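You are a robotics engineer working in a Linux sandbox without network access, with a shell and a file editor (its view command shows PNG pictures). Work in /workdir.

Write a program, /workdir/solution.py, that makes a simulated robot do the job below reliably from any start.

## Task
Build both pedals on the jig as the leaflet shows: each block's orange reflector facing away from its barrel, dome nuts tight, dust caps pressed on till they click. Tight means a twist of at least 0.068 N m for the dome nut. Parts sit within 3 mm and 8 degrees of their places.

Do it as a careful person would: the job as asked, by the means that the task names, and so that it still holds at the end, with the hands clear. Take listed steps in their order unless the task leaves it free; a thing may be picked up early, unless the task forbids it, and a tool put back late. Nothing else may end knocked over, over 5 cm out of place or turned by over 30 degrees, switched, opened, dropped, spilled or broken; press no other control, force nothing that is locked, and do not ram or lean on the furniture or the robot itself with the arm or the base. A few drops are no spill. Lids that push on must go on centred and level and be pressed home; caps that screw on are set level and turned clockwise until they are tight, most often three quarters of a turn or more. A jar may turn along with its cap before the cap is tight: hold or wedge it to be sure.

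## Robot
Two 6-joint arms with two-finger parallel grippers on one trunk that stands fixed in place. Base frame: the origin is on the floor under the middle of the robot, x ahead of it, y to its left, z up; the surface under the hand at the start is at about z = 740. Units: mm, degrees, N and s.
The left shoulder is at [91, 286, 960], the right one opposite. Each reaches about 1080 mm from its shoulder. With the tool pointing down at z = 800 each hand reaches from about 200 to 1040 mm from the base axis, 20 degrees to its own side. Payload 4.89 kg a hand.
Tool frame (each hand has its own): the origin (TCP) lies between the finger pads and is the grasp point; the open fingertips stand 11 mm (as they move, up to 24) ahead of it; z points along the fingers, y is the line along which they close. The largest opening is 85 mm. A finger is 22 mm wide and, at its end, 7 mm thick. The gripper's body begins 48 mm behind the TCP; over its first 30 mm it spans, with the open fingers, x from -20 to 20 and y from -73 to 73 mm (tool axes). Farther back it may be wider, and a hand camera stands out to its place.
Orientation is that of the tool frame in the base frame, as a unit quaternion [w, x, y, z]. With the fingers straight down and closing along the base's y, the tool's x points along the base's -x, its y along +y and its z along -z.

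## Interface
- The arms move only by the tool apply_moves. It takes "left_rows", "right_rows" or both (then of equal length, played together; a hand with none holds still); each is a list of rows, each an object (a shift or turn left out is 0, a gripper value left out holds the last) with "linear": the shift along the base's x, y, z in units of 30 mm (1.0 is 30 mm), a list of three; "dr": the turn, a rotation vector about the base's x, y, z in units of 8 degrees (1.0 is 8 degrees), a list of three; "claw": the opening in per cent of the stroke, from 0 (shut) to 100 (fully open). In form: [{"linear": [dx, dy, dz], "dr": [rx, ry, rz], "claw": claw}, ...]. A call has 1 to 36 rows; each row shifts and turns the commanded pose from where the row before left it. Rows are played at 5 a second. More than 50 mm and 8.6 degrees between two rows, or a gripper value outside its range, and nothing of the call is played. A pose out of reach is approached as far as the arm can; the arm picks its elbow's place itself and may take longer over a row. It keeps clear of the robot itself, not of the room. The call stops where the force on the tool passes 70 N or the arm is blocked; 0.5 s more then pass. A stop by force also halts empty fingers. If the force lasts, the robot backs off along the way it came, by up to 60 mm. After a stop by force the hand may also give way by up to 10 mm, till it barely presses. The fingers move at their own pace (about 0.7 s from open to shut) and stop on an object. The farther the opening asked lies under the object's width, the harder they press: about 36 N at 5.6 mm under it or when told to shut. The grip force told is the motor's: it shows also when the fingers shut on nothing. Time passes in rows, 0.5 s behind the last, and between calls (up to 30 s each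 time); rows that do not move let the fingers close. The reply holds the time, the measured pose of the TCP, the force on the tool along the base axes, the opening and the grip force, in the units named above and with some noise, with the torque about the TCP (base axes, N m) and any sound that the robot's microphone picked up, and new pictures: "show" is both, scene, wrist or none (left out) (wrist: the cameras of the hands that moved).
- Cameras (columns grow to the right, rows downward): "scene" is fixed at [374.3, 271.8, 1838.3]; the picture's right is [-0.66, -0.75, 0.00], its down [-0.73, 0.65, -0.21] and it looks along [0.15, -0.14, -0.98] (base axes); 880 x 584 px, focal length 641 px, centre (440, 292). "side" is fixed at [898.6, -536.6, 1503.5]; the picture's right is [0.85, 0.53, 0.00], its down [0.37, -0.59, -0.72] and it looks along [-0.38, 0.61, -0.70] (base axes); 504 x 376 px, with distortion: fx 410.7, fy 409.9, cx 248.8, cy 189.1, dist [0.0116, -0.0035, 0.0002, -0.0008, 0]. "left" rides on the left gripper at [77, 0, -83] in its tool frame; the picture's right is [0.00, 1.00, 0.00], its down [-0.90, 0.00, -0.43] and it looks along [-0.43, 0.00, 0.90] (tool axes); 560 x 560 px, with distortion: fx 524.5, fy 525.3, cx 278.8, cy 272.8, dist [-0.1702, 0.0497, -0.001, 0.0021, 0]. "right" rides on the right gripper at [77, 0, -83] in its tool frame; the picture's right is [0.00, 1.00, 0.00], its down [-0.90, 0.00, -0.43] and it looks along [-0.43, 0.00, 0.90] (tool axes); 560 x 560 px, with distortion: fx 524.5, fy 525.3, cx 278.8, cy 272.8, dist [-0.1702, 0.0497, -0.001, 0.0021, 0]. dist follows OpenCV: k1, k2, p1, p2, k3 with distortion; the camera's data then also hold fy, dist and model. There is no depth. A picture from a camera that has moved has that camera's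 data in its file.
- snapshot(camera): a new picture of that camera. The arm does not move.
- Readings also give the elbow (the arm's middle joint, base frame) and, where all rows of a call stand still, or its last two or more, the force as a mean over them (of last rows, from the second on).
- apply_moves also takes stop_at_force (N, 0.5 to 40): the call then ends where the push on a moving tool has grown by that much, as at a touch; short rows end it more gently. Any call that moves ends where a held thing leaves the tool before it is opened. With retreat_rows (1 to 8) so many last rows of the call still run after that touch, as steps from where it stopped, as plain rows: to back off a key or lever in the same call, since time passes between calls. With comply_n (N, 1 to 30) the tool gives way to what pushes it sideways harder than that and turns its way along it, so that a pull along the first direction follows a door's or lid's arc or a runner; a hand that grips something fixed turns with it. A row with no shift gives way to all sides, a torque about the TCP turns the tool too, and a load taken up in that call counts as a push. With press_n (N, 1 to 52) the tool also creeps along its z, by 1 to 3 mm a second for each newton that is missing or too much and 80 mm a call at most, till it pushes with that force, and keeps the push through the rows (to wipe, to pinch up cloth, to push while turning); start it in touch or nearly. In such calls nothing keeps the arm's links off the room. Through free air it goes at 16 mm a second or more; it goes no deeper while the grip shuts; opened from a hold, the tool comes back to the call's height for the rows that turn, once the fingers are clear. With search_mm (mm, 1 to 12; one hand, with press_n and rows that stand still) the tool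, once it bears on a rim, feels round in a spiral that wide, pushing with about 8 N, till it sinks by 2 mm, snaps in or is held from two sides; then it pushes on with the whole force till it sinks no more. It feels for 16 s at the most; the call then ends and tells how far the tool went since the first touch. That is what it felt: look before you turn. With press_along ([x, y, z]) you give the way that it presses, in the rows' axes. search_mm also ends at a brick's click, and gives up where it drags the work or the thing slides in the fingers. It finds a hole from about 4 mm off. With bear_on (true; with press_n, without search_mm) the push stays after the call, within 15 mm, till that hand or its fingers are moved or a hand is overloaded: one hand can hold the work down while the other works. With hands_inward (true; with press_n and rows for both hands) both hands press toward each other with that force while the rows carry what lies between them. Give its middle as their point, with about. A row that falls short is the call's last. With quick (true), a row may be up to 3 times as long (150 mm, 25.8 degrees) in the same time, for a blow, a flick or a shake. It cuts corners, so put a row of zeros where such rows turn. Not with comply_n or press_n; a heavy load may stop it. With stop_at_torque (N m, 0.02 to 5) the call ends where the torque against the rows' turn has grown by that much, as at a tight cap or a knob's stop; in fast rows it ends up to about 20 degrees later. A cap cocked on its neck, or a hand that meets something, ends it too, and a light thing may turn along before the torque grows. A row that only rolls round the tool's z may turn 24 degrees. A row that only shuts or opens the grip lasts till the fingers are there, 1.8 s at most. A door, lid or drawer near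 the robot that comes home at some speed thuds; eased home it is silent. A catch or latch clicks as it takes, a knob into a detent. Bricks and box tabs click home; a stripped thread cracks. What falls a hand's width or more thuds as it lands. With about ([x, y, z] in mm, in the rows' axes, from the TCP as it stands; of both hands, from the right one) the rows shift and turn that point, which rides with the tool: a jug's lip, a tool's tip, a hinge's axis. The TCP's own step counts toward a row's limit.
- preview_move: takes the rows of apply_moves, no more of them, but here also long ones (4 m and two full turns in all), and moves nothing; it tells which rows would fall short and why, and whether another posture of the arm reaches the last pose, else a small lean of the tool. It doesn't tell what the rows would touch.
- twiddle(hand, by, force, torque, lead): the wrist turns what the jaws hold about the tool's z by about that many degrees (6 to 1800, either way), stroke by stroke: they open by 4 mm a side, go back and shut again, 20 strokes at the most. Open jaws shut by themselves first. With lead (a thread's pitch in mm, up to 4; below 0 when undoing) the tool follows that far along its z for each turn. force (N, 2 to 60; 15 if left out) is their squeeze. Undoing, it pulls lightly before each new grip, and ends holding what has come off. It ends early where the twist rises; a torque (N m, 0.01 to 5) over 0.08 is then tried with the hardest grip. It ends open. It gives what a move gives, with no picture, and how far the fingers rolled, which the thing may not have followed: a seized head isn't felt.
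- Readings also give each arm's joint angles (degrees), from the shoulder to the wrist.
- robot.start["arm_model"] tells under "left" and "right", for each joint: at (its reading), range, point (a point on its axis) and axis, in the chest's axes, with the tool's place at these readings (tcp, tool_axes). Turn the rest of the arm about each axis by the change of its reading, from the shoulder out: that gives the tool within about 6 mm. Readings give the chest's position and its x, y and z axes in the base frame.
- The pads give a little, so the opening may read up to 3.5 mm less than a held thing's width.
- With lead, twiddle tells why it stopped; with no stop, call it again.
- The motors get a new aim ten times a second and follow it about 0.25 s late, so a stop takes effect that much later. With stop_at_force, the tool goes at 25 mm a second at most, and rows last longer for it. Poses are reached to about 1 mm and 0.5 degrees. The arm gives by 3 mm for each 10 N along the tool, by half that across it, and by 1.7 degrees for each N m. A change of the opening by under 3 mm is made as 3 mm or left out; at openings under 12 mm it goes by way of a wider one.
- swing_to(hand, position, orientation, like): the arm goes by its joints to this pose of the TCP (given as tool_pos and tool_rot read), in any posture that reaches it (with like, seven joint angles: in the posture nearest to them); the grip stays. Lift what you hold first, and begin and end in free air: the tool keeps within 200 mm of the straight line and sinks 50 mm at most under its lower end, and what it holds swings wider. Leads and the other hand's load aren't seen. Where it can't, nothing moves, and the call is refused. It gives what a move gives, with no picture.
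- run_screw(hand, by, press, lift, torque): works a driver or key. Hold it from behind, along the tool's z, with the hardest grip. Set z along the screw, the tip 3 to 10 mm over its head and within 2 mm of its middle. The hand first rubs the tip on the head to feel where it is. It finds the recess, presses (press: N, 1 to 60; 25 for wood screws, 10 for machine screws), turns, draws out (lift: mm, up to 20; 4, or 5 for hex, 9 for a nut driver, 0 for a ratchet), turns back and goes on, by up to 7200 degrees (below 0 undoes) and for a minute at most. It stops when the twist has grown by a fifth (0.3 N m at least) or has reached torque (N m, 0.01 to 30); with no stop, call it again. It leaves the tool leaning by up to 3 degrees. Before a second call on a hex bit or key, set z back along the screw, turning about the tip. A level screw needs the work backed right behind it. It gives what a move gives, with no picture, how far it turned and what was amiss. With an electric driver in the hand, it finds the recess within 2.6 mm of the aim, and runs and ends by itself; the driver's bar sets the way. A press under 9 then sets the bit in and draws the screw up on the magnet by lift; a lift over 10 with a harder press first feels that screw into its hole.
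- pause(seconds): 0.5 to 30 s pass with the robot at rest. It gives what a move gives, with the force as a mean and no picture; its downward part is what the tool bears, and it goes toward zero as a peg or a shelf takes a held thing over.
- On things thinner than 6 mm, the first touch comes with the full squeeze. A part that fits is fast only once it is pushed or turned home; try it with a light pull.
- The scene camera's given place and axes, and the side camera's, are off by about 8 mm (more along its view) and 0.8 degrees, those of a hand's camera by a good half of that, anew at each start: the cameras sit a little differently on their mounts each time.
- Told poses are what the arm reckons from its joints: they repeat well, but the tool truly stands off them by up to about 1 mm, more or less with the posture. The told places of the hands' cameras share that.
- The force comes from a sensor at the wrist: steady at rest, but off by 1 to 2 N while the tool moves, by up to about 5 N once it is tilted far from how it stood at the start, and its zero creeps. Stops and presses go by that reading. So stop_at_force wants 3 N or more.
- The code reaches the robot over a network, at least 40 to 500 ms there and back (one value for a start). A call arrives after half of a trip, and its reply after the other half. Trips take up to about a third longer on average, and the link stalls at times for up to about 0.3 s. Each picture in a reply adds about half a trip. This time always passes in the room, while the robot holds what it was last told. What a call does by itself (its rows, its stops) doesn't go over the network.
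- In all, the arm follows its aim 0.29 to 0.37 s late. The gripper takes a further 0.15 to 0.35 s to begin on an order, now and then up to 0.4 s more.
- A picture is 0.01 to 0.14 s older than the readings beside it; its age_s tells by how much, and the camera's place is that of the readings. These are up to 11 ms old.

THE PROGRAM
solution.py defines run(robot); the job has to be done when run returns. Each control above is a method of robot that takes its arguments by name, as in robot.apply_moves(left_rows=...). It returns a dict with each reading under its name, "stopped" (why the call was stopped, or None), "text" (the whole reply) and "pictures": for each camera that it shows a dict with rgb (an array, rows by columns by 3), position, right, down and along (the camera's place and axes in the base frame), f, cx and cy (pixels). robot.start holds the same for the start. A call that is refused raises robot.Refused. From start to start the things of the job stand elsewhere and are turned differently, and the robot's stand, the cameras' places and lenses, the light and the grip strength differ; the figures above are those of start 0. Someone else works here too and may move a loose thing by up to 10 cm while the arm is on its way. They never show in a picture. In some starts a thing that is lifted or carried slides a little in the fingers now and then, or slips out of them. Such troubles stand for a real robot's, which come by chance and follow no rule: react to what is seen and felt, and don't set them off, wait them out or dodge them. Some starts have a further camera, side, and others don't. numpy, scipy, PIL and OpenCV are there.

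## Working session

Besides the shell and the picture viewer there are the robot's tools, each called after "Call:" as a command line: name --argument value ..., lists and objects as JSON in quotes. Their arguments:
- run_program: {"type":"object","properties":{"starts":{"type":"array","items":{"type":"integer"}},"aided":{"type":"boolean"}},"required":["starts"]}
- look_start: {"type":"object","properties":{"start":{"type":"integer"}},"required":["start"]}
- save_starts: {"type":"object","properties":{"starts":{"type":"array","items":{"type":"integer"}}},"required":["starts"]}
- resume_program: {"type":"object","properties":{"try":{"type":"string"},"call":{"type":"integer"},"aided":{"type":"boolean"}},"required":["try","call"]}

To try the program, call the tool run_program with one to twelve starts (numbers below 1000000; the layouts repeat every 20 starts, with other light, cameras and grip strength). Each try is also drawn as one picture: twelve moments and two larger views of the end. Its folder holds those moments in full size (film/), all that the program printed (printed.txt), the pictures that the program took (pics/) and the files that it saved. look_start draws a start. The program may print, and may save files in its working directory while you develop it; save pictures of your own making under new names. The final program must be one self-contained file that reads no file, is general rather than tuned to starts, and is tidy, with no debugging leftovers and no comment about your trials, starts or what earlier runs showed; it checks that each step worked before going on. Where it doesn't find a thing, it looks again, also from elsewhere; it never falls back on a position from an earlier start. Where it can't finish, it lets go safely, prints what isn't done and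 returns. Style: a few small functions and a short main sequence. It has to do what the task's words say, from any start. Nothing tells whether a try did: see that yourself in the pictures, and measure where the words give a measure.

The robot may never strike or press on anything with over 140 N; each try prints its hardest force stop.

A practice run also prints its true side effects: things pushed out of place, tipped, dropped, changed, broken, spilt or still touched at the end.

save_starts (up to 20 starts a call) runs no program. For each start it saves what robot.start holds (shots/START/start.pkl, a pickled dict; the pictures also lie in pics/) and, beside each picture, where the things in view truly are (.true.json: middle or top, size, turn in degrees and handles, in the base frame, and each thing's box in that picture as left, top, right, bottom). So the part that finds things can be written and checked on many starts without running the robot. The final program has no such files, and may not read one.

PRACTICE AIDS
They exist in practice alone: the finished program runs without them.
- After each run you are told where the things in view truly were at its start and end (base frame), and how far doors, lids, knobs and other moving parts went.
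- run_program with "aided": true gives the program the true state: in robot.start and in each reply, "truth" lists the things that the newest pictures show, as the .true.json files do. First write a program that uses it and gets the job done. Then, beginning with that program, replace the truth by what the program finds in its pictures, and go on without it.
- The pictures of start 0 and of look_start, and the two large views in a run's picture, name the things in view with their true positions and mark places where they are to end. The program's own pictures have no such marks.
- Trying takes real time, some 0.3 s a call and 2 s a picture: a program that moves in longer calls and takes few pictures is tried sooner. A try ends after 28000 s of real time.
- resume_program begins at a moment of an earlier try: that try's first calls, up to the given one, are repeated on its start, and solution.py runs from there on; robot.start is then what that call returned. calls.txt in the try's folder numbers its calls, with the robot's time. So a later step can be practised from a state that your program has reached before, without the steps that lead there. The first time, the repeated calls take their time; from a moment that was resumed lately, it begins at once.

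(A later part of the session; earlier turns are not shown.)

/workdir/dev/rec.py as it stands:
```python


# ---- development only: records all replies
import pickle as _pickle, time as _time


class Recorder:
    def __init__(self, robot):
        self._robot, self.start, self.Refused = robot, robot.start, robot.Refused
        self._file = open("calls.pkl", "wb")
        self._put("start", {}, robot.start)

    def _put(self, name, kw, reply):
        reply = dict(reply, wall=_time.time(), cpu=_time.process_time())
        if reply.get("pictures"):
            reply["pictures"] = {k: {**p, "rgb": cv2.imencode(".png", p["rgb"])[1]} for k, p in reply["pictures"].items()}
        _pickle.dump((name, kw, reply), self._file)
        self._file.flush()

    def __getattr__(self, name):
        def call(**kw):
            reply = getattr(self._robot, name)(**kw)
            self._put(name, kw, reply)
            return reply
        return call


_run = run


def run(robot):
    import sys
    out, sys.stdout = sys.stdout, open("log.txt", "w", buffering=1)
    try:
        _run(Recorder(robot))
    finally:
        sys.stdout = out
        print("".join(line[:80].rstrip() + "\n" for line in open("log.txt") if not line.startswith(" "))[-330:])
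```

```bash
cd /workdir; wc -l src/*.py; cat dev/probe1.py; cat dev/final.py
```

```text
  209 src/a_geometry.py
   91 src/b_parts.py
  293 src/c_vision.py
  195 src/d_arm.py
  262 src/e_bench.py
  543 src/f_hands.py
 1593 total


def run(robot):
    bench = resumed(robot)
    arm = bench.arms[0]
    bench.loose = [p for p in bench.loose if not (p.kind is BEARING and p.centre[1] > 0)]
    def tell(what):
        t = [t for t in arm.reply.get("truth") or [] if t["name"] == "ball bearing"][:1]
        print(" ", what, unpack(arm.tool @ DOWN).round(1), arm.read("wrist_force"), arm.gap, [(put(inv(arm.kit), x["centre"]).round(1), x["tilt"]) for x in t])
    arm.look(); tell("stuck")
    for i in range(7):
        arm.move(raised(arm.tool, 3)); tell("up")
        if arm.read("wrist_force")[2] < -2.8:
            break
    arm.look(); tell("drawn")
    if i == 6:
        arm.sink(arm.tool[2, 3] - 24, 1.5, 8); tell("down again")
    arm.release()
    look_over(bench, arm, bench.pedals[0], 0); tell("let go")
    reseat_jig(bench)
    for shift in ((0, 12), (-9, 0)):
        tool = frame(0, 75, 145) @ DOWN
        bench.use(arm).jaws(30); arm.travel(raised(tool, 30)); arm.feel(tool); arm.jaws(0); tell("spindle")
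        for i in range(4):
            arm.move(raised(arm.tool, 3.5)); tell("lift")
        arm.move(frame(*shift) @ arm.tool, step=4)
        arm.feel(raised(arm.tool, -8), step=2)
        arm.release()
        reseat_jig(bench)
"""Writes solution.py: final.py [dev]"""
import glob,sys,re
src=''.join(open(f).read() for f in sorted(glob.glob('/workdir/src/*.py')))
if 'dev' in sys.argv: src+=open('/workdir/dev/rec.py').read()
else: src=re.sub(r'^ *print\("  .*\n','',src,flags=re.M)
compile(src,'s','exec'); open('/workdir/solution.py','w').write(src)
```

```bash
cd /workdir; cat src/f_hands.py
```

```text
# ---------------------------------------------------------------- choosing a grip

@dataclass
class Plan:
    arm: Arm
    tool: np.ndarray  # the tool's pose on the part
    grip: np.ndarray  # the same in the part's frame, the part taken end for end if that suits better
    width: float
    opening: float
    short: float  # how far above its pose the hand may come to rest on something
    goal: np.ndarray = None  # where the part is let go


def hanging(kind):
    """How far a held part can reach below the TCP."""
    return kind.grip + fingertip(kind.width) + 5


def stands_up(kind, lean):
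    """Whether a part can be stood up with the tool leaning so far from its axis; a squat one rights itself."""
    return abs(lean) < (70 if kind in (NUT, CAP) else 50)


@lru_cache(None)
def grips(kind, fitting):
    """The ways to hold a part, to fit it or else to lay it down anew: (cost, width, the tool's pose in its frame)."""
    def grip(spot, width, side):
        return spot @ frame(side, 0, 4 - fingertip(width))

    yaws, leans, sides = np.arange(0, 360, kind.period or 15), span(22.5, 22.5), (0, 7.5, -7.5)
    if fitting and kind is NUT:
        leans = sides = [0]
    if not fitting:
        yaws, leans = np.arange(0, 360, 30 if kind is NUT else kind.period or 7.5), span(135, 22.5)
        sides += (18, -18, 30, -30) if kind is OUTER else ()
    handles = [(0, kind.width, 0, yaws)]
    if not fitting and kind is INNER:  # by one rod
        handles += [(25, 6, y, range(0, 360, 30)) for y in (ROD_Y, -ROD_Y)]
    ways = [(cost + abs(lean) / 8 + abs(side) ** 0.7 * 2 + 30 * (not stands_up(kind, lean)), width,
             grip(frame(0, y, kind.grip + 4, yaw, lean) @ DOWN, width, side))
            for cost, width, y, turns in handles for yaw, lean, side in product(turns, leans, sides)]
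    if not fitting and kind in (BARREL, BLOCK, NUT):  # by its ends; a nut at any turn
        length = 2 * kind.shape.centre[2]
        yaws, turns = (yaws, yaws) if kind is NUT else (np.arange(0, 360, 7.5), (90, -90))
        ways += [(45 + abs(side), length, grip(frame(0, 0, length / 2, yaw, 90) @ DOWN @ frame(yaw=turn), length, side))
                 for yaw, turn, side in product(yaws, turns, sides)]
    return ways


def effort(arm, tool, kind):
    """How awkward this pose is for the arm; infinite if it is out of reach."""
    if tool[2, 2] > -0.57 or abs(tool[2, 1]) > 0.5 or not arm.reaches(tool, raised(tool, 90)):
        return np.inf
    stretched = not arm.reaches(raised(tool, CRUISE + hanging(kind) - tool[2, 3]))
    outward = put(tool, [0, 0, -100])[:2] - (-100, 150 * arm.side)
    return abs(arm.posture(tool)[1]) / 90 + norm(outward) / 100 + 2 * stretched + 20 * abs(tool[2, 1])


def plan(bench, part, goals=()):
    """The best way to take the part, to one of the goals if there are any; None if there is no way."""
    kind, others, known = part.kind, bench.things(part), {}
    room = ROOM.moved(frame(z=np.clip(part.bottom - support(part.centre[:2]), -2, 0)))  # no higher than the part's underside

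    def crowding(tool, width, opening):
        key = (tool.round(1) + 0).tobytes(), opening
        if key not in known:
            hand = hand_at(tool @ frame(z=fingertip(width) - fingertip(opening)), opening)
            gap = clearance(hand, others, 8.0) if clearance(hand, [room, part], 1.0) > 0.3 else 0
            known[key] = 12 / gap - 1.5 if gap > 0.7 else np.inf
        return known[key]

    starts, ways = [part.pose], []
    if kind in (BARREL, BLOCK, BEARING, OUTER):
        starts.append(part.pose @ frame(z=2 * kind.shape.centre[2], roll=180))
    shorts = [short for short in (0, 1.5, 3, 4.5, 7, 11) if short <= 3 or not goals and short < part.centre[2] - part.bottom]
    for (cost, width, grip), start, arm in product(grips(kind, bool(goals)), starts, bench.arms):
        tool = start @ grip
        cost += effort(arm, tool, kind)
        if cost < np.inf:
            cost += 6 * sum(norm((tool - missed) @ [0, 20, 20, 1]) < 12 for _, missed in bench.misses)
            ways += [(-cost - narrow / 3 - 4 * short, Plan(arm, tool, grip, width, width + 14 - narrow, short))
                     for narrow, short in product((0, 6), shorts)]
    best, most = None, -np.inf
    for merit, way in ranked(ways):
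        if merit <= most:
            break
        merit -= crowding(raised(way.tool, way.short), way.width, way.opening)
        if goals and merit > most:
            bonus, way.goal = ranked((-effort(way.arm, goal @ way.grip, kind)
                                      - crowding(goal @ way.grip, way.width, way.width + 8), goal) for goal in goals)[0]
            merit += bonus
        if merit > most:
            best, most = way, merit
    return best


# ---------------------------------------------------------------- handling parts

def hover(bench, arm, tool):
    """Takes the open hand to just above this pose, clear of everything."""
    above = raised(tool, max(135 - tool[2, 3], 50))
    while clearance(hand_at(above, arm.STROKE), bench.things()) < 8 and above[2, 3] < CRUISE + 50:
        above = raised(above, 10)
    bench.use(arm).jaws(arm.STROKE)
    arm.travel(above)


def take(bench, part, way):
    """Looks at the part from just above, grips it and lifts it a little."""
    def missed(why):
        bench.misses.append((part, tool))
        return Trouble(f"the {kind.name} {why}")

    arm, kind, grip = way.arm, part.kind, inv(part.pose) @ way.tool
    hover(bench, arm, way.tool)
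    view = arm.look()
    if not view.inside(view.pixels(part.centre)):  # a hand that leans far looks past the part
        view, = bench.views_round(part.centre, [0])
        hover(bench, arm, way.tool)
    bench.recheck(part, [view])
    tool = part.pose @ grip
    if norm((tool - way.tool) @ [0, 20, 0, 1]) > 4:
        raise Trouble(f"the {kind.name} has shifted")
    bench.lose(part)
    arm.jaws(way.opening)
    arm.move(raised(tool, arm.tool[2, 3] - tool[2, 3]))
    if arm.feel(tool) and arm.tool[2, 3] > tool[2, 3] + way.short + 3.5:
        raise missed("is in the way of the fingers")
    arm.jaws(0)
    bench.emptied += [nut for nut in on_rests(NUT) if kind is NUT and nut.overlaps([part])]
    if not arm.holding or not -3.8 < arm.gap - way.width < 2.5:
        raise missed("is not in the fingers")
    x, _, z = put(inv(arm.tool), tool[:3, 3])
    if arm.feel(raised(arm.tool, 20), 4, 10):
        raise missed("does not come up")
    arm.load, bench.misses = Thing(kind.shape, frame(x, 0, z) @ inv(way.grip), kind), []


def drag(bench, part):
    """Draws a part that cannot be gripped toward the open board, under the shut fingertips."""
    def room(way):
        return sum(clearance(part.moved(frame(*share * way)), others, 10) for share in (0.2, 0.5, 1)) - norm(top + way - OPEN) / 10

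    def merit(arm, tool):
        hands = [hand_at(frame(*share * way) @ tool, 0) for share in (0, 0.5, 1)]
        return 3 * min(clearance(hand, [ROOM, *others], 6) for hand in hands) - effort(arm, tool, part.kind)

    others = bench.things(part)
    points = put(part.pose, part.shape.points)
    top = points[points[:, 2] > points[:, 2].max() - 1].mean(0)
    way = max((put(frame(yaw=yaw), (35, 0, 0)) for yaw in range(0, 360, 15)), key=room)
    tools = [aim(top, (side, 0, fingertip(0)), yaw, lean) for yaw, side, lean in product(range(0, 360, 30), (0, 7, -7), (0, 20))]
    arm, tool = max(product(bench.arms, tools), key=lambda choice: merit(*choice))
    bench.lose(part)
    bench.misses.append((part, tool))
    if not arm.reaches(tool) or min(clearance(hand_at(raised(tool, by), 0), others) for by in (0, 40, 80)) < 1:
        raise Trouble(f"the {part.kind.name} cannot be got at")
    hover(bench, arm, tool)
    arm.jaws(0)
    arm.feel(raised(tool, 8))
    if arm.feel(raised(tool, -5), step=1.5) and arm.tool[2, 3] < tool[2, 3] + 4:
        arm.move(raised(arm.tool, -1.8))
        arm.feel(frame(*way) @ arm.tool, force=15)
    arm.release()


def lay_down(bench, arm):
    """Puts the arm's load on a free spot of the board: upright if the grip allows, else lying toward the robot."""
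    def merit(tool):
        part, hand = load.moved(tool), hand_at(tool, arm.gap + 8)
        room = min(clearance(thing, bench.things(), 30) for thing in (part, hand))
        return room - 10 * part.pose[0, 2] - 3 * effort(arm, tool, kind)

    load, kind = arm.load, arm.load.kind
    lean = np.degrees(np.arctan2(load.pose[0, 2], -load.pose[2, 2])) if abs(load.pose[1, 2]) < 0.7 else 0
    tilt = np.clip(lean if stands_up(kind, lean) else lean - np.copysign(90, lean), -45, 45)
    spot = max(OPEN + grid((0, 25, 45), span(300, 20)),
               key=lambda spot: clearance(Thing(NUT.shape, frame(*spot)), bench.things(), 70) - norm(spot - OPEN) / 20)
    tool = frame(pitch=tilt) @ DOWN
    tool = frame(*-load.moved(tool).centre[:2], -min(load.moved(tool).bottom, hand_at(tool, arm.gap).bottom)) @ tool
    tool = max((frame(*spot, yaw) @ tool for yaw in range(0, 360, 30)), key=merit)
    arm.travel(raised(tool, 110), hanging(kind))
    arm.move(raised(tool, 35), step=20)
    arm.feel(raised(tool, -8), step=3)
    arm.release()
    bench.lost_at = spot


def put_aside(bench, part):
    way = plan(bench, part)
    if way and bench.misses_on(part) not in (2, 4, 6):
        take(bench, part, way)
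        lay_down(bench, way.arm)
    else:
        print("  drag", part.kind.name, bool(way))
        drag(bench, part)


def free_hands(bench):
    """Lays down what a hand still carries, notes where a lost load was last, and takes the hands up."""
    for arm in bench.arms:
        if arm.load and arm.holding:
            lay_down(bench, arm)
        elif arm.load:
            bench.lost_at = arm.load.moved(arm.tool).centre
        arm.release()


def reseat_jig(bench):
    """Pushes the jig back with the shut fingers where it has ridden up on one of its guides."""
    def merit(arm, tool):
        hands = hand_at(tool, 0), hand_at(frame(*way * (out + 10)) @ tool, 0)
        room = min(clearance(hands[0], others, 6), clearance(hands[1], [jig, *others], 6))
        return room - effort(arm, tool, NUT) if room > 1 else -np.inf

    others = [ROOM, *bench.things(PLINTH)]
    for _ in range(4):
        jig = bench.find_jig()
        offsets = [((put(jig.pose, spot) - spot) @ way, play, spot, np.array(way)) for spot, way, play in PLINTH_SIDES]
        out, play, spot, way = max(offsets, key=lambda side: side[0] - side[1])
        tools = [aim(spot + 12 * way, (0, 0, fingertip(0)), yaw + turn) for yaw, turn in product(range(0, 360, 90), (0, 15, -15))]
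        if out < play + 1:
            return
        best, arm, tool = ranked((merit(arm, tool), arm, tool) for arm, tool in product(bench.arms, tools))[0]
        print("    push", spot, round(out, 1), best, arm.name, unpack(tool @ DOWN).round())
        if best == -np.inf:
            return
        start = frame(*way * (out + 10)) @ tool
        hover(bench, arm, start)
        arm.jaws(0)
        if not arm.feel(start):
            arm.feel(tool, step=2, force=14)
            arm.move(start, step=10)
        arm.release()
        for pedal in bench.pedals:
            pedal.shift(frame(*pedal.spindle - pedal.pose[:2, 3]))


def thread(bench, arm, pedal, offset, turn):
    """Lowers the arm's load by feel on to its spindle or rod, and returns the pose in which it will rest there."""
    kind, held = arm.load.kind, arm.load.pose
    entry = (ROD_TOP if offset else SPINDLE_TOP) - kind.seat
    hops = [(0, 0), (1.3, 0), (-1.3, 0), (0, 1.3), (0, -1.3)] + [(2.8, 0), (-2.8, 0)] * (kind is not NUT)

    def tool_at(height):
        return raised(pedal.place(kind, offset) @ turn, height) @ inv(held)

    def height():
        if not arm.holding:
            raise Trouble(f"the {kind.name} has slipped out of the fingers")
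        return (arm.tool @ held)[2, 3] - kind.seat

    def binds(free):
        """Draws the load back little by little, but stops if the jig's weight comes on to the hand."""
        for _ in np.arange(height(), entry, 3):
            arm.move(raised(arm.tool, 3))
            print("    back", round(height() - entry, 1), round(arm.read("wrist_force")[2] - free, 1))
            if arm.read("wrist_force")[2] < free - 2.5:
                return True
        return False

    arm.travel(tool_at(entry + 30), hanging(kind))
    for _ in range(2):
        pedal.measure([arm.look()], [arm.load.moved(arm.tool), *bench.things(JIG, *pedal.parts)])
        seat = tool_at(kind.early)[2, 3]
        for hop in hops:
            arm.move(tool_at(entry + 9) @ frame(*hop), step=15)
            free = arm.read("wrist_force")[2]
            if arm.sink(max(tool_at(entry - 9)[2, 3], seat + 1.5), 1.5, 8) and arm.sink(seat + 5, 5, 8):
                if arm.feel(raised(arm.tool, seat - 3 - arm.tool[2, 3]), 1) and height() > kind.early + 1:
                    arm.sink(seat - 3, 1)
            print("    on", kind.name, hop, round(height() - kind.early, 1), (arm.tool - tool_at(0))[:2, 3].round(1))
            if height() < max(kind.early + (1.55 if kind is NUT else 7), entry - 25) or binds(free):
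                arm.load = None  # once let go, it slides down the rest of the way
                return raised(pedal.place(kind, offset) @ turn, kind.early if kind is NUT else 0)
            arm.move(raised(arm.tool, entry + 9 - height()), step=15)
        arm.move(tool_at(entry + 30), step=15)
    raise Trouble(f"the {kind.name} does not go on")


def grasp_nut(arm, tool):
    """Shuts the jaws on two flats of a nut on its rod; false if it is not there."""
    for turn in (0, 30, 15, 45):
        arm.jaws(NUT.width + 8)
        arm.move(tool @ frame(yaw=turn))
        arm.jaws(0)
        if NUT.width - 2.5 < arm.gap < NUT.width + 0.8:
            return True
    return False


def twist(arm, readings):
    """The torque on the hand about the vertical, as the mean of several readings."""
    torques = []
    for _ in range(readings):
        arm.play([])
        torques.append(arm.read("torque")[2])
    return np.mean(torques)


def nip_up(arm, zero):
    """Turns on in small steps; true once the twist is nearly twice what is asked, or prises the jaws apart."""
    twists = [0.0] * 4
    for _ in range(int(min(20, (arm.posture(arm.tool)[1] + 165) // 4))):
        arm.play([{"dr": [0, 0, -4 / 8]}])
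        twists.append(twist(arm, 3) - zero)
        if np.mean(twists[-4:]) > 1.85 * TIGHT or arm.gap > NUT.width + 1.1:
            print("  tight", np.convolve(twists, np.ones(4) / 4).max().round(3), arm.gap)
            return True
    return False


def tighten(bench, pedal, nut):
    """Runs the nut down stroke by stroke, and nips it up when the twist rises."""
    arm = bench.nearest_arm(nut.centre)
    look_over(bench, arm, pedal, 0)
    x, y, z, yaw = unpack(nut.pose)[:4]
    lowest = NUT.seat + NUT.grip + fingertip(NUT.width) + 0.4
    tool = frame(x, y, lowest + max(z - NUT.seat, 0), wrap(yaw, 60)) @ DOWN
    arm.jaws(NUT.width + 8)
    arm.travel(raised(tool, 25))
    arm.feel(tool)
    zero = twist(arm, 8)
    for _ in range(14):
        if not grasp_nut(arm, tool):
            break
        rows = int((arm.posture(arm.tool)[1] + 152) // 20)
        sink = np.clip((arm.tool[2, 3] - lowest) / rows, 0, 20 / 360)
        if arm.play([{"linear": [0, 0, -sink / 30], "dr": [0, 0, -20 / 8]}] * rows, stop_at_torque=TIGHT) and nip_up(arm, zero):
            nut.pose[2, 3] = NUT.seat
            pedal.tight.append(nut)
            return arm.release()
        back = 60 * int((152 - arm.posture(arm.tool)[1]) // 60)
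        tool = frame(x, y, max(arm.tool[2, 3] - 0.3, lowest), unpack(arm.tool @ DOWN)[3] + back) @ DOWN
        nut.pose[2, 3] = NUT.seat + tool[2, 3] - lowest
        arm.jaws(NUT.width + 8)
        arm.play([{"dr": [0, 0, 20 / 8]}] * (back // 20))
    raise bench.disown(pedal, nut, "does not screw on to its rod")


def squeeze(bench, block):
    """Closes the jaws little by little on one end of a pedal, which swings the pedal into line."""
    way = plan(bench, block, [block.pose])
    if way:
        arm = bench.use(way.arm)
        arm.jaws(way.opening)
        arm.travel(raised(way.tool, 55))
        if not arm.feel(way.tool):
            for gap in (33, 28, 0):
                arm.jaws(gap)
        arm.release()


def turn_back(bench, block, turn):
    """Undoes a block's turn on its rod, holding it slantwise from below the end of the outer plate."""
    def tools(grip):
        return [block.pose @ frame(yaw=yaw) @ grip for yaw in np.linspace(np.clip(turn, -25, 25), 0, 3)]

    def room(grip):
        start, _, end = tools(grip)
        hands = hand_at(start, BLOCK.width), hand_at(end, BLOCK.width), hand_at(start @ frame(z=-4), opening)
        return min(clearance(hand, others, 5) for hand in hands)

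    def ease(arm, grip):
        return -max(effort(arm, tool @ frame(z=-back), BLOCK) for tool, back in product(tools(grip), (0, 55)))

    others, opening = bench.things(block), BLOCK.width + 14
    slants = [frame(x, 0, z, 0, lean) @ frame(yaw=yaw) @ DOWN @ frame(z=-fingertip(BLOCK.width))
              for x, z, lean, yaw in product((2, 6, 10), (22, 30, 38, 46), (24, 32, 40), (0, 180))]
    rooms = [(room(grip), grip) for grip in slants]
    ways = ranked((5 * gap - grip[0, 3] + ease(arm, grip), arm, grip) for (gap, grip), arm in product(rooms, bench.arms) if gap > 1.5)
    if not ways or ways[0][0] == -np.inf:
        return
    _, arm, grip = ways[0]
    start, *rest = tools(grip)
    bench.use(arm).jaws(opening)
    arm.travel(start @ frame(z=-55))
    if not arm.feel(start):
        arm.jaws(0)
        arm.move(*rest, turn=3)
        arm.jaws(arm.gap + 8.5)
    arm.move(arm.tool @ frame(z=-55), step=15)
    arm.release()


def press(arm, cap):
    """Pushes the cap down with the shut fingertips, a little harder each time, till it clicks."""
    top = arm.drawn_in(frame(*cap[:2, 3], CAP.seat + 17 + fingertip(0), unpack(arm.tool @ DOWN)[3]) @ DOWN)
    arm.jaws(0)
    arm.travel(raised(top, 20))
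    zero = arm.read("wrist_force")[2]
    arm.feel(raised(top, -3), step=1.5)
    while "snap" not in arm.heard and arm.read("wrist_force")[2] - zero < 58 and arm.tool[2, 3] > top[2, 3] - 4:
        arm.play([{"linear": [0, 0, -1.5 / 30]}])
    arm.move(raised(top, 40), step=15)
    if "snap" not in arm.heard:
        raise Trouble("the dust cap does not click")


# ---------------------------------------------------------------- the leaflet's steps

PATIENCE = 6000.0  # seconds after which a step that has failed is not tried again


def in_place(part, place):
    """Whether a loose part already sits on its spindle or rod, turned the right way."""
    x, y, z, yaw = unpack(inv(place) @ part.pose)[:4]
    askew = abs(wrap(yaw, {INNER: 180, OUTER: 180, BLOCK: 360}.get(part.kind, 1)))
    return part.upright and np.hypot(x, y) < 4 and z < part.kind.early + 3 and askew < 6


def bring(bench, kind, pedal, offset):
    """Gets a part on to its place, laying it down anew first if it lies awkwardly; returns the arm and the pose."""
    place = pedal.place(kind, offset)
    turns = [0] if kind is BLOCK else range(0, 360, 180 if kind.period == 180 else 30)
    goals = [raised(place @ frame(yaw=turn), kind.early) for turn in turns]
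    for _ in range(6):
        part = bench.find(kind, place[:3, 3])
        ready = part.upright and (kind is not BLOCK or bench.face_reflector(part))
        if ready and in_place(part, place):
            bench.loose.remove(part)
            return bench.nearest_arm(part.centre), part.pose if kind is NUT else place
        way = ready and bench.misses_on(part) < 2 and plan(bench, part, goals)
        if way:
            take(bench, part, way)
            return way.arm, thread(bench, way.arm, pedal, offset, inv(raised(place, kind.early)) @ way.goal)
        print("  aside", kind.name, unpack(part.pose).round())
        put_aside(bench, part)
    raise Trouble(f"the {kind.name} cannot be stood up")


def look_over(bench, arm, pedal, yaw):
    """Measures the pedal anew, and returns the view of it."""
    arm.jaws(arm.STROKE)
    view = arm.look(aim(pedal.pose[:3, 3], (-25, 0, 215), yaw))
    pedal.measure([view], bench.things(JIG, *pedal.parts))
    return view


def fit(bench, kind, pedal, offset):
    """Puts a part into its place in the pedal, and checks by feel, sound or eye that it is there."""
    for arm in bench.arms:
        arm.heard = ""
    arm, pose = bring(bench, kind, pedal, offset)
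    part, bench.lost_at = Thing(kind.shape, pose, kind), pose[:3, 3]
    arm.release()
    if kind is CAP and "snap" not in arm.heard:
        press(arm, pose)
    pedal.parts.append(part)
    view = look_over(bench, arm, pedal, unpack(arm.tool @ DOWN)[3])
    print("  seated", kind.name, arm.name, arm.reply["clock"], round(belief(part, [view], bench.things(part)), 2), unpack(pedal.pose)[[0, 1, 3]].round(1))
    if belief(part, [view], bench.things(part)) < (0.05 if kind is NUT else 0.2):
        raise bench.disown(pedal, part, "is not in its place")


def block_turn(bench, pedal, block):
    """How far a fitted block is turned from its place; infinite if its reflector does not show from outside."""
    for side in (0, 40, -40):
        view = look_over(bench, bench.nearest_arm(block.centre), pedal, unpack(block.pose)[3] + 180 + side)
        turn = reflector_turn(block, view, bench.things(block))
        print("  reflector", turn and round(turn, 1), round(unpack(pedal.pose)[3], 1))
        if turn is not None:
            return turn
    return np.inf


def carry_out(bench, step):
    """Fills the empty places up to this step of the leaflet; a block that faces the wrong way is fitted again."""
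    for kind in STEPS[:STEPS.index(step) + 1]:
        for pedal, offset in bench.vacancies(kind):
            fit(bench, kind, pedal, offset)
    for pedal in bench.pedals if step is BLOCK else ():
        for block in pedal.fitted(BLOCK):
            if abs(block_turn(bench, pedal, block)) > 12:
                raise bench.disown(pedal, block, "has turned on its rod")


def true_up(bench, pedal):
    """Lines the pedal and its blocks up with the jig, asking a little less each time; false if that fails."""
    blocks = pedal.fitted(BLOCK)
    for limit in (4.5, 5, 6, 7):
        pedal.shift(frame(*pedal.pose[:3, 3]) @ inv(pedal.pose))
        for block in blocks:
            squeeze(bench, block)
        turns = [block_turn(bench, pedal, block) for block in blocks]
        yaw = unpack(pedal.pose)[3]
        askew = [(block, turn) for block, turn in zip(blocks, turns) if max(abs(turn), abs(turn + yaw)) > limit]
        if not askew and abs(yaw) < limit / 2:
            return True
        for block, turn in askew:
            if np.isfinite(turn):
                turn_back(bench, block, turn)
    return False


def square(bench):
    if not all([true_up(bench, pedal) for pedal in bench.pedals]):
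        raise Trouble("a pedal or one of its blocks is out of line")


def bolt_up(bench):
    """Tightens the nuts that are not yet tight."""
    carry_out(bench, NUT)
    for pedal in bench.pedals:
        for nut in pedal.fitted(NUT):
            if nut not in pedal.tight:
                tighten(bench, pedal, nut)


def persist(bench, tries, step, *details):
    """Carries out the step; after trouble the hands are freed and it is tried again, while there is time."""
    for left in reversed(range(tries)):
        try:
            free_hands(bench)
            if bench.first_views and left < tries - 1:
                reseat_jig(bench)
            return step(bench, *details)
        except Trouble as trouble:
            if not left or max(arm.reply["clock"] for arm in bench.arms) > PATIENCE:
                raise
            print(f"Trying again: {trouble}.")
            print("  clock", max(arm.reply["clock"] for arm in bench.arms))


def run(robot):
    bench = Bench(robot)
    try:
        persist(bench, 2, Bench.locate)
        persist(bench, 3, Bench.survey)
        for step in STEPS[:-1]:
            persist(bench, 16, carry_out, step)
        with suppress(Trouble):  # it is squared and checked again at the end
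            persist(bench, 1, square)
        persist(bench, 16, bolt_up)
        persist(bench, 16, carry_out, CAP)
        persist(bench, 2, square)
    except Trouble as trouble:
        unfitted = [f"{len(bench.vacancies(kind))} x {kind.name}" for kind in STEPS if bench.vacancies(kind)]
        print(f"Not done: {trouble}. Not fitted: {', '.join(unfitted) or 'nothing'}.")
    with suppress(Trouble):
        persist(bench, 3, Bench.withdraw)
```

Call:
resume_program --try "020_start167" --call 68 --aided true

```text
start 167: the program ran to its end; ended at 415 s after 95 calls; force stops 0; side effects: none; picture: runs/022_start167/film.png
truly, at the start (base frame, mm): ball bearing middle [506.0, 214.0, 764.0], turned -90.0 degrees; inner plate with tie rods middle [711.0, 374.0, 806.0], turned -90.0 degrees; pedal barrel middle [575.0, 508.0, 790.0], turned -83.0 degrees; outer plate middle [551.0, 369.0, 764.0], turned -90.0 degrees; rubber block middle [631.0, 344.0, 790.0], turned 180.0 degrees; rubber block middle [755.0, 409.0, 790.0], turned 21.0 degrees; ball bearing middle [506.0, 74.0, 764.0], turned -90.0 degrees; inner plate with tie rods middle [711.0, -86.0, 806.0], turned -90.0 degrees; pedal barrel middle [642.0, -233.0, 790.0], turned -57.0 degrees; outer plate middle [551.0, -81.0, 764.0], turned -90.0 degrees; rubber block middle [631.0, -56.0, 790.0], turned 180.0 degrees; rubber block middle [660.0, -182.0, 790.0], turned 16.0 degrees; dome nut middle [481.0, 344.0, 768.0], turned -90.0 degrees; dome nut middle [481.0, 404.0, 768.0], turned -90.0 degrees; dust cap middle [689.0, 544.0, 763.0], turned -101.0 degrees; dome nut middle [481.0, -56.0, 768.0], turned -90.0 degrees
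truly, at the end (base frame, mm): ball bearing middle [635.0, 218.0, 801.0], turned -93.0 degrees; inner plate with tie rods middle [711.0, 374.0, 806.0], turned -90.0 degrees; pedal barrel middle [575.0, 508.0, 790.0], turned -83.0 degrees; outer plate middle [551.0, 369.0, 764.0], turned -90.0 degrees; rubber block middle [631.0, 344.0, 790.0], turned 180.0 degrees; rubber block middle [755.0, 409.0, 790.0], turned 21.0 degrees; ball bearing middle [506.0, 74.0, 764.0], turned -90.0 degrees; inner plate with tie rods middle [711.0, -86.0, 806.0], turned -90.0 degrees; pedal barrel middle [642.0, -233.0, 790.0], turned -57.0 degrees; outer plate middle [551.0, -81.0, 764.0], turned -90.0 degrees; rubber block middle [631.0, -56.0, 790.0], turned 180.0 degrees; rubber block middle [660.0, -182.0, 790.0], turned 16.0 degrees; dome nut middle [481.0, 344.0, 768.0], turned -90.0 degrees; dome nut middle [481.0, 404.0, 768.0], turned -90.0 degrees; dust cap middle [689.0, 544.0, 763.0], turned -101.0 degrees; dome nut middle [481.0, -56.0, 768.0], turned -90.0 degrees
```

```bash
cd /workdir; cat src/e_bench.py
```

```text
# ---------------------------------------------------------------- knowing where things are

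SURE = 0.7  # a part that matches this well needs no closer look


@dataclass(eq=False)
class Pedal:
    pose: np.ndarray  # under its spindle, turned as its inner plate is
    parts: list = field(default_factory=list)
    tight: list = field(default_factory=list)  # those of its nuts that have been nipped up

    def place(self, kind, offset):
        """The pose that a part has in this pedal; a block's reflector faces outward."""
        return self.pose @ frame(0, offset, kind.seat, {OUTER: 90, BLOCK: 90 * np.sign(offset)}.get(kind, 0))

    def fitted(self, kind):
        return [part for part in self.parts if part.kind is kind]

    def has(self, kind, offset):
        return any(norm((part.pose - self.place(kind, offset))[:2, 3]) < 10 for part in self.fitted(kind))

    def ready_for(self, kind):
        return all(self.has(earlier, offset) for earlier in STEPS[:STEPS.index(kind)] for offset in earlier.offsets)

    def measure(self, views, others):
        """Finds the spindle and the pedal's turn about it anew."""
        jig, = refine([JIG.moved(frame(*self.pose[:2, 3] - self.spindle))], views, (1, 1, 0, 0, 0, 0), [*others, *self.parts])
        self.shift(frame(*jig.pose[:2, 3] + self.spindle - self.pose[:2, 3]))
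        if len(self.parts) > 1:
            parts = refine(self.parts, views, (0.4, 0.4, 0, 0, 0, 3), others, reaches=(8, 6, 4, 3, 2, 1.5))
            turn = unpack(parts[0].pose @ inv(self.parts[0].pose))[3]
            self.shift(self.pose @ frame(yaw=turn) @ inv(self.pose))

    @property
    def spindle(self):
        return np.array([0.0, SPINDLE_Y * np.sign(self.pose[1, 3])])

    def shift(self, motion):
        for thing in (self, *self.parts):
            thing.pose = motion @ thing.pose


class Bench:
    """The arms, the loose parts as last seen, and the pedals as far as they are built."""

    def __init__(self, robot):
        self.robot, self.arms = robot, [Arm(robot, name) for name in ("left", "right")]
        self.pedals = [Pedal(frame(y=y)) for y in (SPINDLE_Y, -SPINDLE_Y)]
        self.leaflet, self.loose = LEAFLET, []
        self.first_views, self.first_parts = [], []  # the bench as it was surveyed
        self.counted = set()  # the kinds of which the survey is taken to have found all parts
        self.lost_at = None  # where the part that is missing was last
        self.doubts = []  # (belief, part): poor matches, taken up only if the search finds nothing better
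        self.misses = []  # (part, pose of the tool) for each failed try since a part was last taken
        self.emptied = []  # the nuts that have left their pegs

    def things(self, *but):
        fitted = [part for pedal in self.pedals for part in pedal.parts]
        return [thing for thing in (JIG, PLINTH, RESTS, self.leaflet, *self.loose, *fitted) if thing not in but]

    def missing(self, kind):
        return 2 * len(kind.offsets) - sum(thing.kind is kind for thing in self.things())

    def misses_on(self, part):
        return sum(norm(part.centre - missed.centre) < 6 for missed, _ in self.misses)

    def trust(self, part):
        """Under 1 where the fingers have missed before, and on an empty peg, which looks much like a nut."""
        return 0.9 ** self.misses_on(part) * (0.55 if part.overlaps(self.emptied) else 1.0)

    def vacancies(self, kind):
        return [(pedal, offset) for pedal, offset in product(self.pedals, kind.offsets) if not pedal.has(kind, offset)]

    def use(self, arm):
        """Gives this arm the bench to itself."""
        self.arms[arm is self.arms[0]].park()
        return arm

    def withdraw(self):
        for arm in self.arms:
            arm.park()

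    def locate(self):
        """Finds the kit roughly; if it does not show in the first pictures, the hands go aside for new ones."""
        kit = find_board(self.robot.start["pictures"].values())
        if kit is None:
            self.withdraw()
            kit = find_board(self.robot.apply_moves(left_rows=[{}], right_rows=[{}], show="both")["pictures"].values())
        if kit is None:
            raise Trouble("the board is not in sight")
        for arm in self.arms:
            arm.kit = kit

    def nearest_arm(self, point):
        return self.use(max(self.arms, key=lambda arm: arm.posture(frame(*point[:2], 250) @ DOWN)[0]))

    def overview(self, arm):
        """Pictures of the arm's half of the board, with the readings."""
        replies = []
        for x, y, yaw in ((-100, 90, 0), (-100, 290, 0), (-100, 470, 0), (0, 420, -80), (40, 380, 0), (0, 200, 80)):
            arm.look(frame(x, arm.side * y, 260, arm.side * yaw) @ DOWN)
            replies.append(arm.reply)
        return replies

    def survey(self):
        """Calibrates each arm against the kit, then finds the leaflet and all the parts."""
        views = []
        for arm in self.arms:
            self.use(arm).jaws(arm.STROKE)
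            calibrate(arm)
            replies = self.overview(arm)
            near = [arm.view(reply) for reply in replies]
            rests = scan(RESTS, [frame(yaw=yaw) for yaw in (-1.5, 0, 1.5)], grid(span(24, 2), span(24, 2), span(6, 6)),
                         near[:2], blur=2.0)
            rests, _ = refine([rests, JIG.moved(rests.pose)], near, (5, 5, 5, 0, 0, 1), reaches=(6, 4, 3, 2, 1.5))
            if match(JIG.moved(rests.pose), near) < 0.3:
                raise Trouble("the jig is not in sight")
            arm.kit = arm.kit @ rests.pose
            views += [arm.view(reply) for reply in replies]
        self.leaflet = scan(LEAFLET, [frame(y=y) for y in span(150, 50)], grid(span(16, 2), span(24, 2)), views, blur=2.0)
        self.loose = []
        for kind in STEPS:
            for part in on_rests(kind):
                seen = settle(part, views, self.things(), 1 if kind is NUT else 3)
                if belief(seen, views, self.things()) > kind.plain and not seen.overlaps(self.loose):
                    self.loose.append(part if kind is NUT else seen)
        for kind in STEPS:
            if self.missing(kind):
                self.search(kind, views)
        self.first_views, self.first_parts = views, [replace(part) for part in self.loose]
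        self.counted = {kind for kind in STEPS if not self.missing(kind)}
        for view in views:
            view.maps.clear()

    def is_scenery(self, part, views):
        """Whether the survey showed much the same edges there, though no part lay there then."""
        return (part.kind in self.counted and not part.overlaps(self.first_parts)
                and match(part, self.first_views, self.first_parts, blur=1.2) > 0.6 * match(part, views, blur=1.2))

    def plausible(self, parts, views, others, most):
        """The first few of the parts that have room where they are, show the right colour and are no scenery."""
        return list(islice((part for part in parts if not part.overlaps(others) and colouring(part, views, others) > 0.25
                            and not self.is_scenery(part, views)), most))

    def slid_on(self, kind, places, views):
        """Parts of this kind on the spindles or rods of these places, turned as the views suggest."""
        parts = [Thing(kind.shape, raised(place, height), kind) for place, height in product(places, {0, kind.early})]
        turns, others = span(kind.period / 2, 5), self.things()
        return [settle(scan(part, [part.turned(turn).pose for turn in turns], grid([0]), views, others), views, others)
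                for part in parts]

    def guesses(self, kind, views, *region):
        """How a part of this kind may lie, by what the views show: (belief, part), the best first."""
        others, solid, known = self.things(), self.things(RESTS), self.things(RESTS, JIG, PLINTH)
        places = [pedal.place(kind, offset) for pedal, offset in self.vacancies(kind) if pedal.ready_for(kind)]
        beside_rods = [(kind.seat, place[:2, 3], (18, 34)) for place in places if kind is NUT]
        parts = on_rests(kind)
        for attitude, supports in product(((0, 0), *kind.lying), (SUPPORTS, beside_rods)):
            likely = likely_places(kind, attitude, views, supports, *region)
            perched = (part.moved(frame(z=REST_TOP)) for part in likely if clearance(part, [RESTS], 0) < 0)
            parts += self.plausible(likely, views, others, 16) + self.plausible(perched, views, others, 4)
        parts += [part.turned(180) for part in parts if kind in (NUT, CAP) and abs(part.pose[2, 2]) < 0.7]
        parts = [settle(part, views, others, 3 if part.upright else 6) for part in parts]
        parts = [part for part in parts if not part.overlaps(solid)] + self.slid_on(kind, places, views)
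        found = [(belief(part, views, others), part) for part in parts]
        if region and kind is not NUT and not any(score > SURE + 0.1 for score, _ in found):
            parts = self.plausible(likely_tumbles(kind, views, *region), views, known, 8)
            parts = [propped(part, views, solid) for part in parts]
            found += [(belief(part, views, solid) - 0.03, part) for part in parts
                      if abs(part.pose[2, 2]) < np.cos(np.radians(5)) and not part.overlaps(known)]
        return ranked((score * self.trust(part), part) for score, part in found if not self.is_scenery(part, views))

    def search(self, kind, views, *region):
        """Notes the missing parts of this kind that show in the views; doubtful ones are examined from close by."""
        examined = []
        for score, part in self.guesses(kind, views, *region):
            spot = part.centre[:2]
            if not self.missing(kind) or len(examined) == (3 if region else 6):
                break
            if part.overlaps(self.loose) or any(norm(spot - other) < 20 for other in examined):
                continue
            if score < SURE or not (region or part.upright):  # from afar, a straight edge may pass for a lying part
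                examined.append(spot)
                score, part = [*self.guesses(kind, list(self.views_round(spot)), spot, 42), (0.0, part)][0]
            print("    seen", kind.name, spot.round(), round(score, 2), part.centre.round(), round(np.degrees(np.arccos(part.pose[2, 2].clip(-1, 1)))))
            if score > kind.plain + 0.12:
                self.loose.append(part)
            elif score > 0.75 * kind.plain:
                self.doubts.append((score, part))

    def search_near(self, kind, point):
        self.search(kind, list(self.views_round(point)), point[:2], 162)

    def views_round(self, point, yaws=(0, 120, -120)):
        """Views of a point from several sides, taken as they are asked for; the hand stays off the leaflet."""
        arm = self.nearest_arm(point)
        arm.jaws(arm.STROKE)
        for yaw in yaws:
            yield arm.look(aim((min(point[0], 150), point[1], 0), (-70, 0, 195), yaw))

    def find(self, kind, near):
        """The nearest loose part of this kind; one that is missing is looked for where it was, then everywhere."""
        self.doubts = []
        if self.missing(kind) and self.lost_at is not None:
            self.search_near(kind, self.lost_at)
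        for arm in self.arms[::1 if self.lost_at is None or self.lost_at[1] > 0 else -1]:
            if self.missing(kind):
                self.use(arm).jaws(arm.STROKE)
                views = [arm.view(reply) for reply in self.overview(arm)]
                views += [arm.look(frame(x, arm.side * y, 260) @ DOWN) for x, y in ((-60, 600), (-260, 380), (-260, 120))]
                self.search(kind, views)
        if self.missing(kind):
            self.counted ^= {kind}  # the survey may have erred, so every other search takes nothing for scenery
            self.loose += [part for _, part in ranked(self.doubts) if not part.overlaps(self.loose)][:1]
        parts = [part for part in self.loose if part.kind is kind]
        if not parts:
            raise Trouble(f"no {kind.name} is in sight")
        return min(parts, key=lambda part: norm(part.centre - near))

    def find_jig(self):
        """The jig as it stands now; it is only held by low guides."""
        views, others = list(self.views_round((0, 0))), self.things(JIG, PLINTH)
        moved = scan(JIG, [frame(z=3, yaw=yaw) for yaw in span(9, 3)], grid(span(27, 3), span(45, 3)), views, others, blur=3)
        jigs = *refine([JIG], views, (2, 2, 0, 0, 0, 1), others), propped(moved, views, others)
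        print("    jig", [(unpack(jig.pose).round(1).tolist(), match(jig, views, others).round(2)) for jig in jigs])
        return jigs[bool(match(jigs[1], views, others) > match(jigs[0], views, others) + 0.03)]

    def lose(self, part):
        self.loose.remove(part)
        self.lost_at = part.centre

    def disown(self, pedal, part, why):
        """Counts a fitted part as missing again, so that it is looked for; returns the trouble to raise."""
        pedal.parts.remove(part)
        self.lost_at = part.centre
        return Trouble(f"the {part.kind.name} {why}")

    def recheck(self, part, views):
        """Measures a loose part again; a nut is too small to be measured from one side."""
        others = self.things(part)
        seen = settle(part, views, others, 2 if part.kind is NUT else 6)
        print("    recheck", part.kind.name, round(belief(seen, views, others), 2), (seen.centre - part.centre).round(1))
        if belief(seen, views, others) < 0.75 * part.kind.plain:
            self.lose(part)
            self.misses.append((part, part.pose))
            raise Trouble(f"the {part.kind.name} is not where it was")
        if part.kind is not NUT:
            part.pose = seen.pose

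    def face_reflector(self, block):
        """Turns the block's frame so that its x points out of the reflector; false if that does not show."""
        corner = wrap(unpack(block.pose)[3] + 45, 90)
        for view in self.views_round(block.centre, wrap(corner + np.array([0, 180, 90, -90]))):
            self.recheck(block, [view])
            for face in (block.pose @ frame(yaw=yaw) for yaw in (0, 90, 180, 270)):
                share, count = painted(put(face, REFLECTOR_FACE), ("orange",), [view], self.things(block))
                if put(inv(face), view.eye)[0] > 55 and count >= 6 and share > 0.6:
                    block.pose = face
                    return True
        return False
```

```bash
cd /workdir; ls runs/022_start167; cat runs/022_start167/log.txt 2>/dev/null | cut -c1-260; cat runs/022_start167/printed.txt | tail -5 | cut -c1-200
```

```text
calls.pkl
calls.txt
film
film.png
log.txt
pics
printed.txt
solution.py
  stuck [-1.00e-01  7.51e+01  1.46e+02 -1.50e+01 -0.00e+00 -1.00e-01] [ 0.1 -0.8  0.4] 10.4 [(array([-0.2, 74.9, 43.2]), 0)]
  up [-2.00e-01  7.51e+01  1.46e+02 -1.50e+01 -0.00e+00 -1.00e-01] [ 0.2 -1.  -7.5] 10.4 [(array([-1.2, 74.9, 44.2]), 0)]
  drawn [ 0.000e+00  7.490e+01  1.464e+02 -1.500e+01 -0.000e+00 -1.000e-01] [-0.2 -1.5 -7.9] 10.4 [(array([-0.2, 74.9, 44.2]), 0)]
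  let go [-2.600e+01  7.490e+01  2.146e+02  0.000e+00 -2.000e-01 -1.000e-01] [ 0.4 -0.4  0. ] 85.3 [(array([-0.2, 74.9, 43.2]), 0)]
    jig [([-0.4, 0.2, 0.0, 0.0, -0.0, 0.0], array([0.78])), ([-0.4, 0.3, 0.0, 0.0, -0.1, 0.1], array([0.78]))]
  spindle [-1.000e-01  7.510e+01  1.456e+02 -1.000e-01 -1.000e-01  1.000e-01] [ 0.  -0.3  0.9] 10.9 [(array([-0.2, 74.9, 43.2]), 0)]
  lift [-3.000e-01  7.510e+01  1.457e+02  0.000e+00 -1.000e-01  1.000e-01] [ 0.1 -0.8 -7.1] 10.9 [(array([-0.2, 74.9, 44.2]), 0)]
  lift [-3.000e-01  7.450e+01  1.479e+02 -1.000e-01 -0.000e+00  3.000e-01] [  0.   -2.9 -11.5] 10.9 [(array([-0.2, 74.9, 46.2]), 1)]
  lift [-2.00e-01  7.43e+01  1.51e+02 -1.00e-01 -1.00e-01  2.00e-01] [  0.8  -4.9 -13.5] 10.9 [(array([-0.2, 74.9, 49.2]), 1)]
  lift [ 1.000e-01  7.570e+01  1.561e+02 -1.000e-01 -1.000e-01  1.000e+00] [  0.2  -0.5 -10. ] 11.2 [(array([-0.2, 80.9, 54.2]), 3)]
    jig [([-0.9, -0.3, 0.0, 0.6, -0.0, 0.0], array([0.34])), ([0.3, 17.1, 4.2, -0.0, -0.1, 1.9], array([0.78]))]
    push (0, 129.5, 13) 16.6 -0.0019225603023382831 left [  0. 142.  37. -90.  -0.   0.]
    jig [([-0.7, 0.9, 0.0, 0.4, -0.0, 0.0], array([0.54])), ([0.5, 3.8, 4.2, 0.0, -0.1, 1.8], array([0.78]))]
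  spindle [  0.6  74.7 145.4  -0.4  -0.2   0.6] [ 0.4 -2.1  0.9] 11.2 [(array([ 0.8, 77.9, 50.2]), 2)]
  lift [  0.5  74.8 145.4  -0.4  -0.2   0.7] [ 0.6 -1.9 -8. ] 11.2 [(array([ 0.8, 77.9, 50.2]), 2)]
  lift [  0.4  75.1 148.8  -0.4  -0.2   1.3] [ -0.2  -0.6 -11.4] 11.2 [(array([ 0.8, 79.9, 53.2]), 3)]
  lift [ 1.000e+00  7.510e+01  1.558e+02 -1.000e-01 -2.000e-01  2.000e-01] [  0.6  -0.7 -12.3] 11.2 [(array([ 0.8, 77.9, 60.2]), 2)]
  lift [ 1.000e+00  7.550e+01  1.596e+02 -3.000e-01 -1.000e-01  0.000e+00] [ -0.1  -0.5 -12. ] 11.2 [(array([ 0.8, 77.9, 64.2]), 2)]
    jig [([-1.1, 0.2, 0.0, 0.0, -0.0, 0.0], array([0.22])), ([-11.1, 3.3, 7.5, 0.9, 5.0, 1.6], array([0.76]))]
    push (-45, 100, 13) 11.2 4.121272635262514 left [-57. 100.  37.  15.  -0.   0.]
    jig [([0.1, -0.1, 0.0, -0.5, -0.0, 0.0], array([0.41])), ([-5.4, 0.2, 4.3, -2.1, 5.6, 0.0], array([0.76]))]
    push (-45, -100, 13) 7.5 3.8299334725294782 right [ -57. -100.   37.  -15.   -0.    0.]
    jig [([0.4, -0.6, 0.0, -0.3, -0.0, 0.0], array([0.44])), ([-1.8, -0.4, 4.2, -0.5, 5.2, 0.1], array([0.76]))]
```

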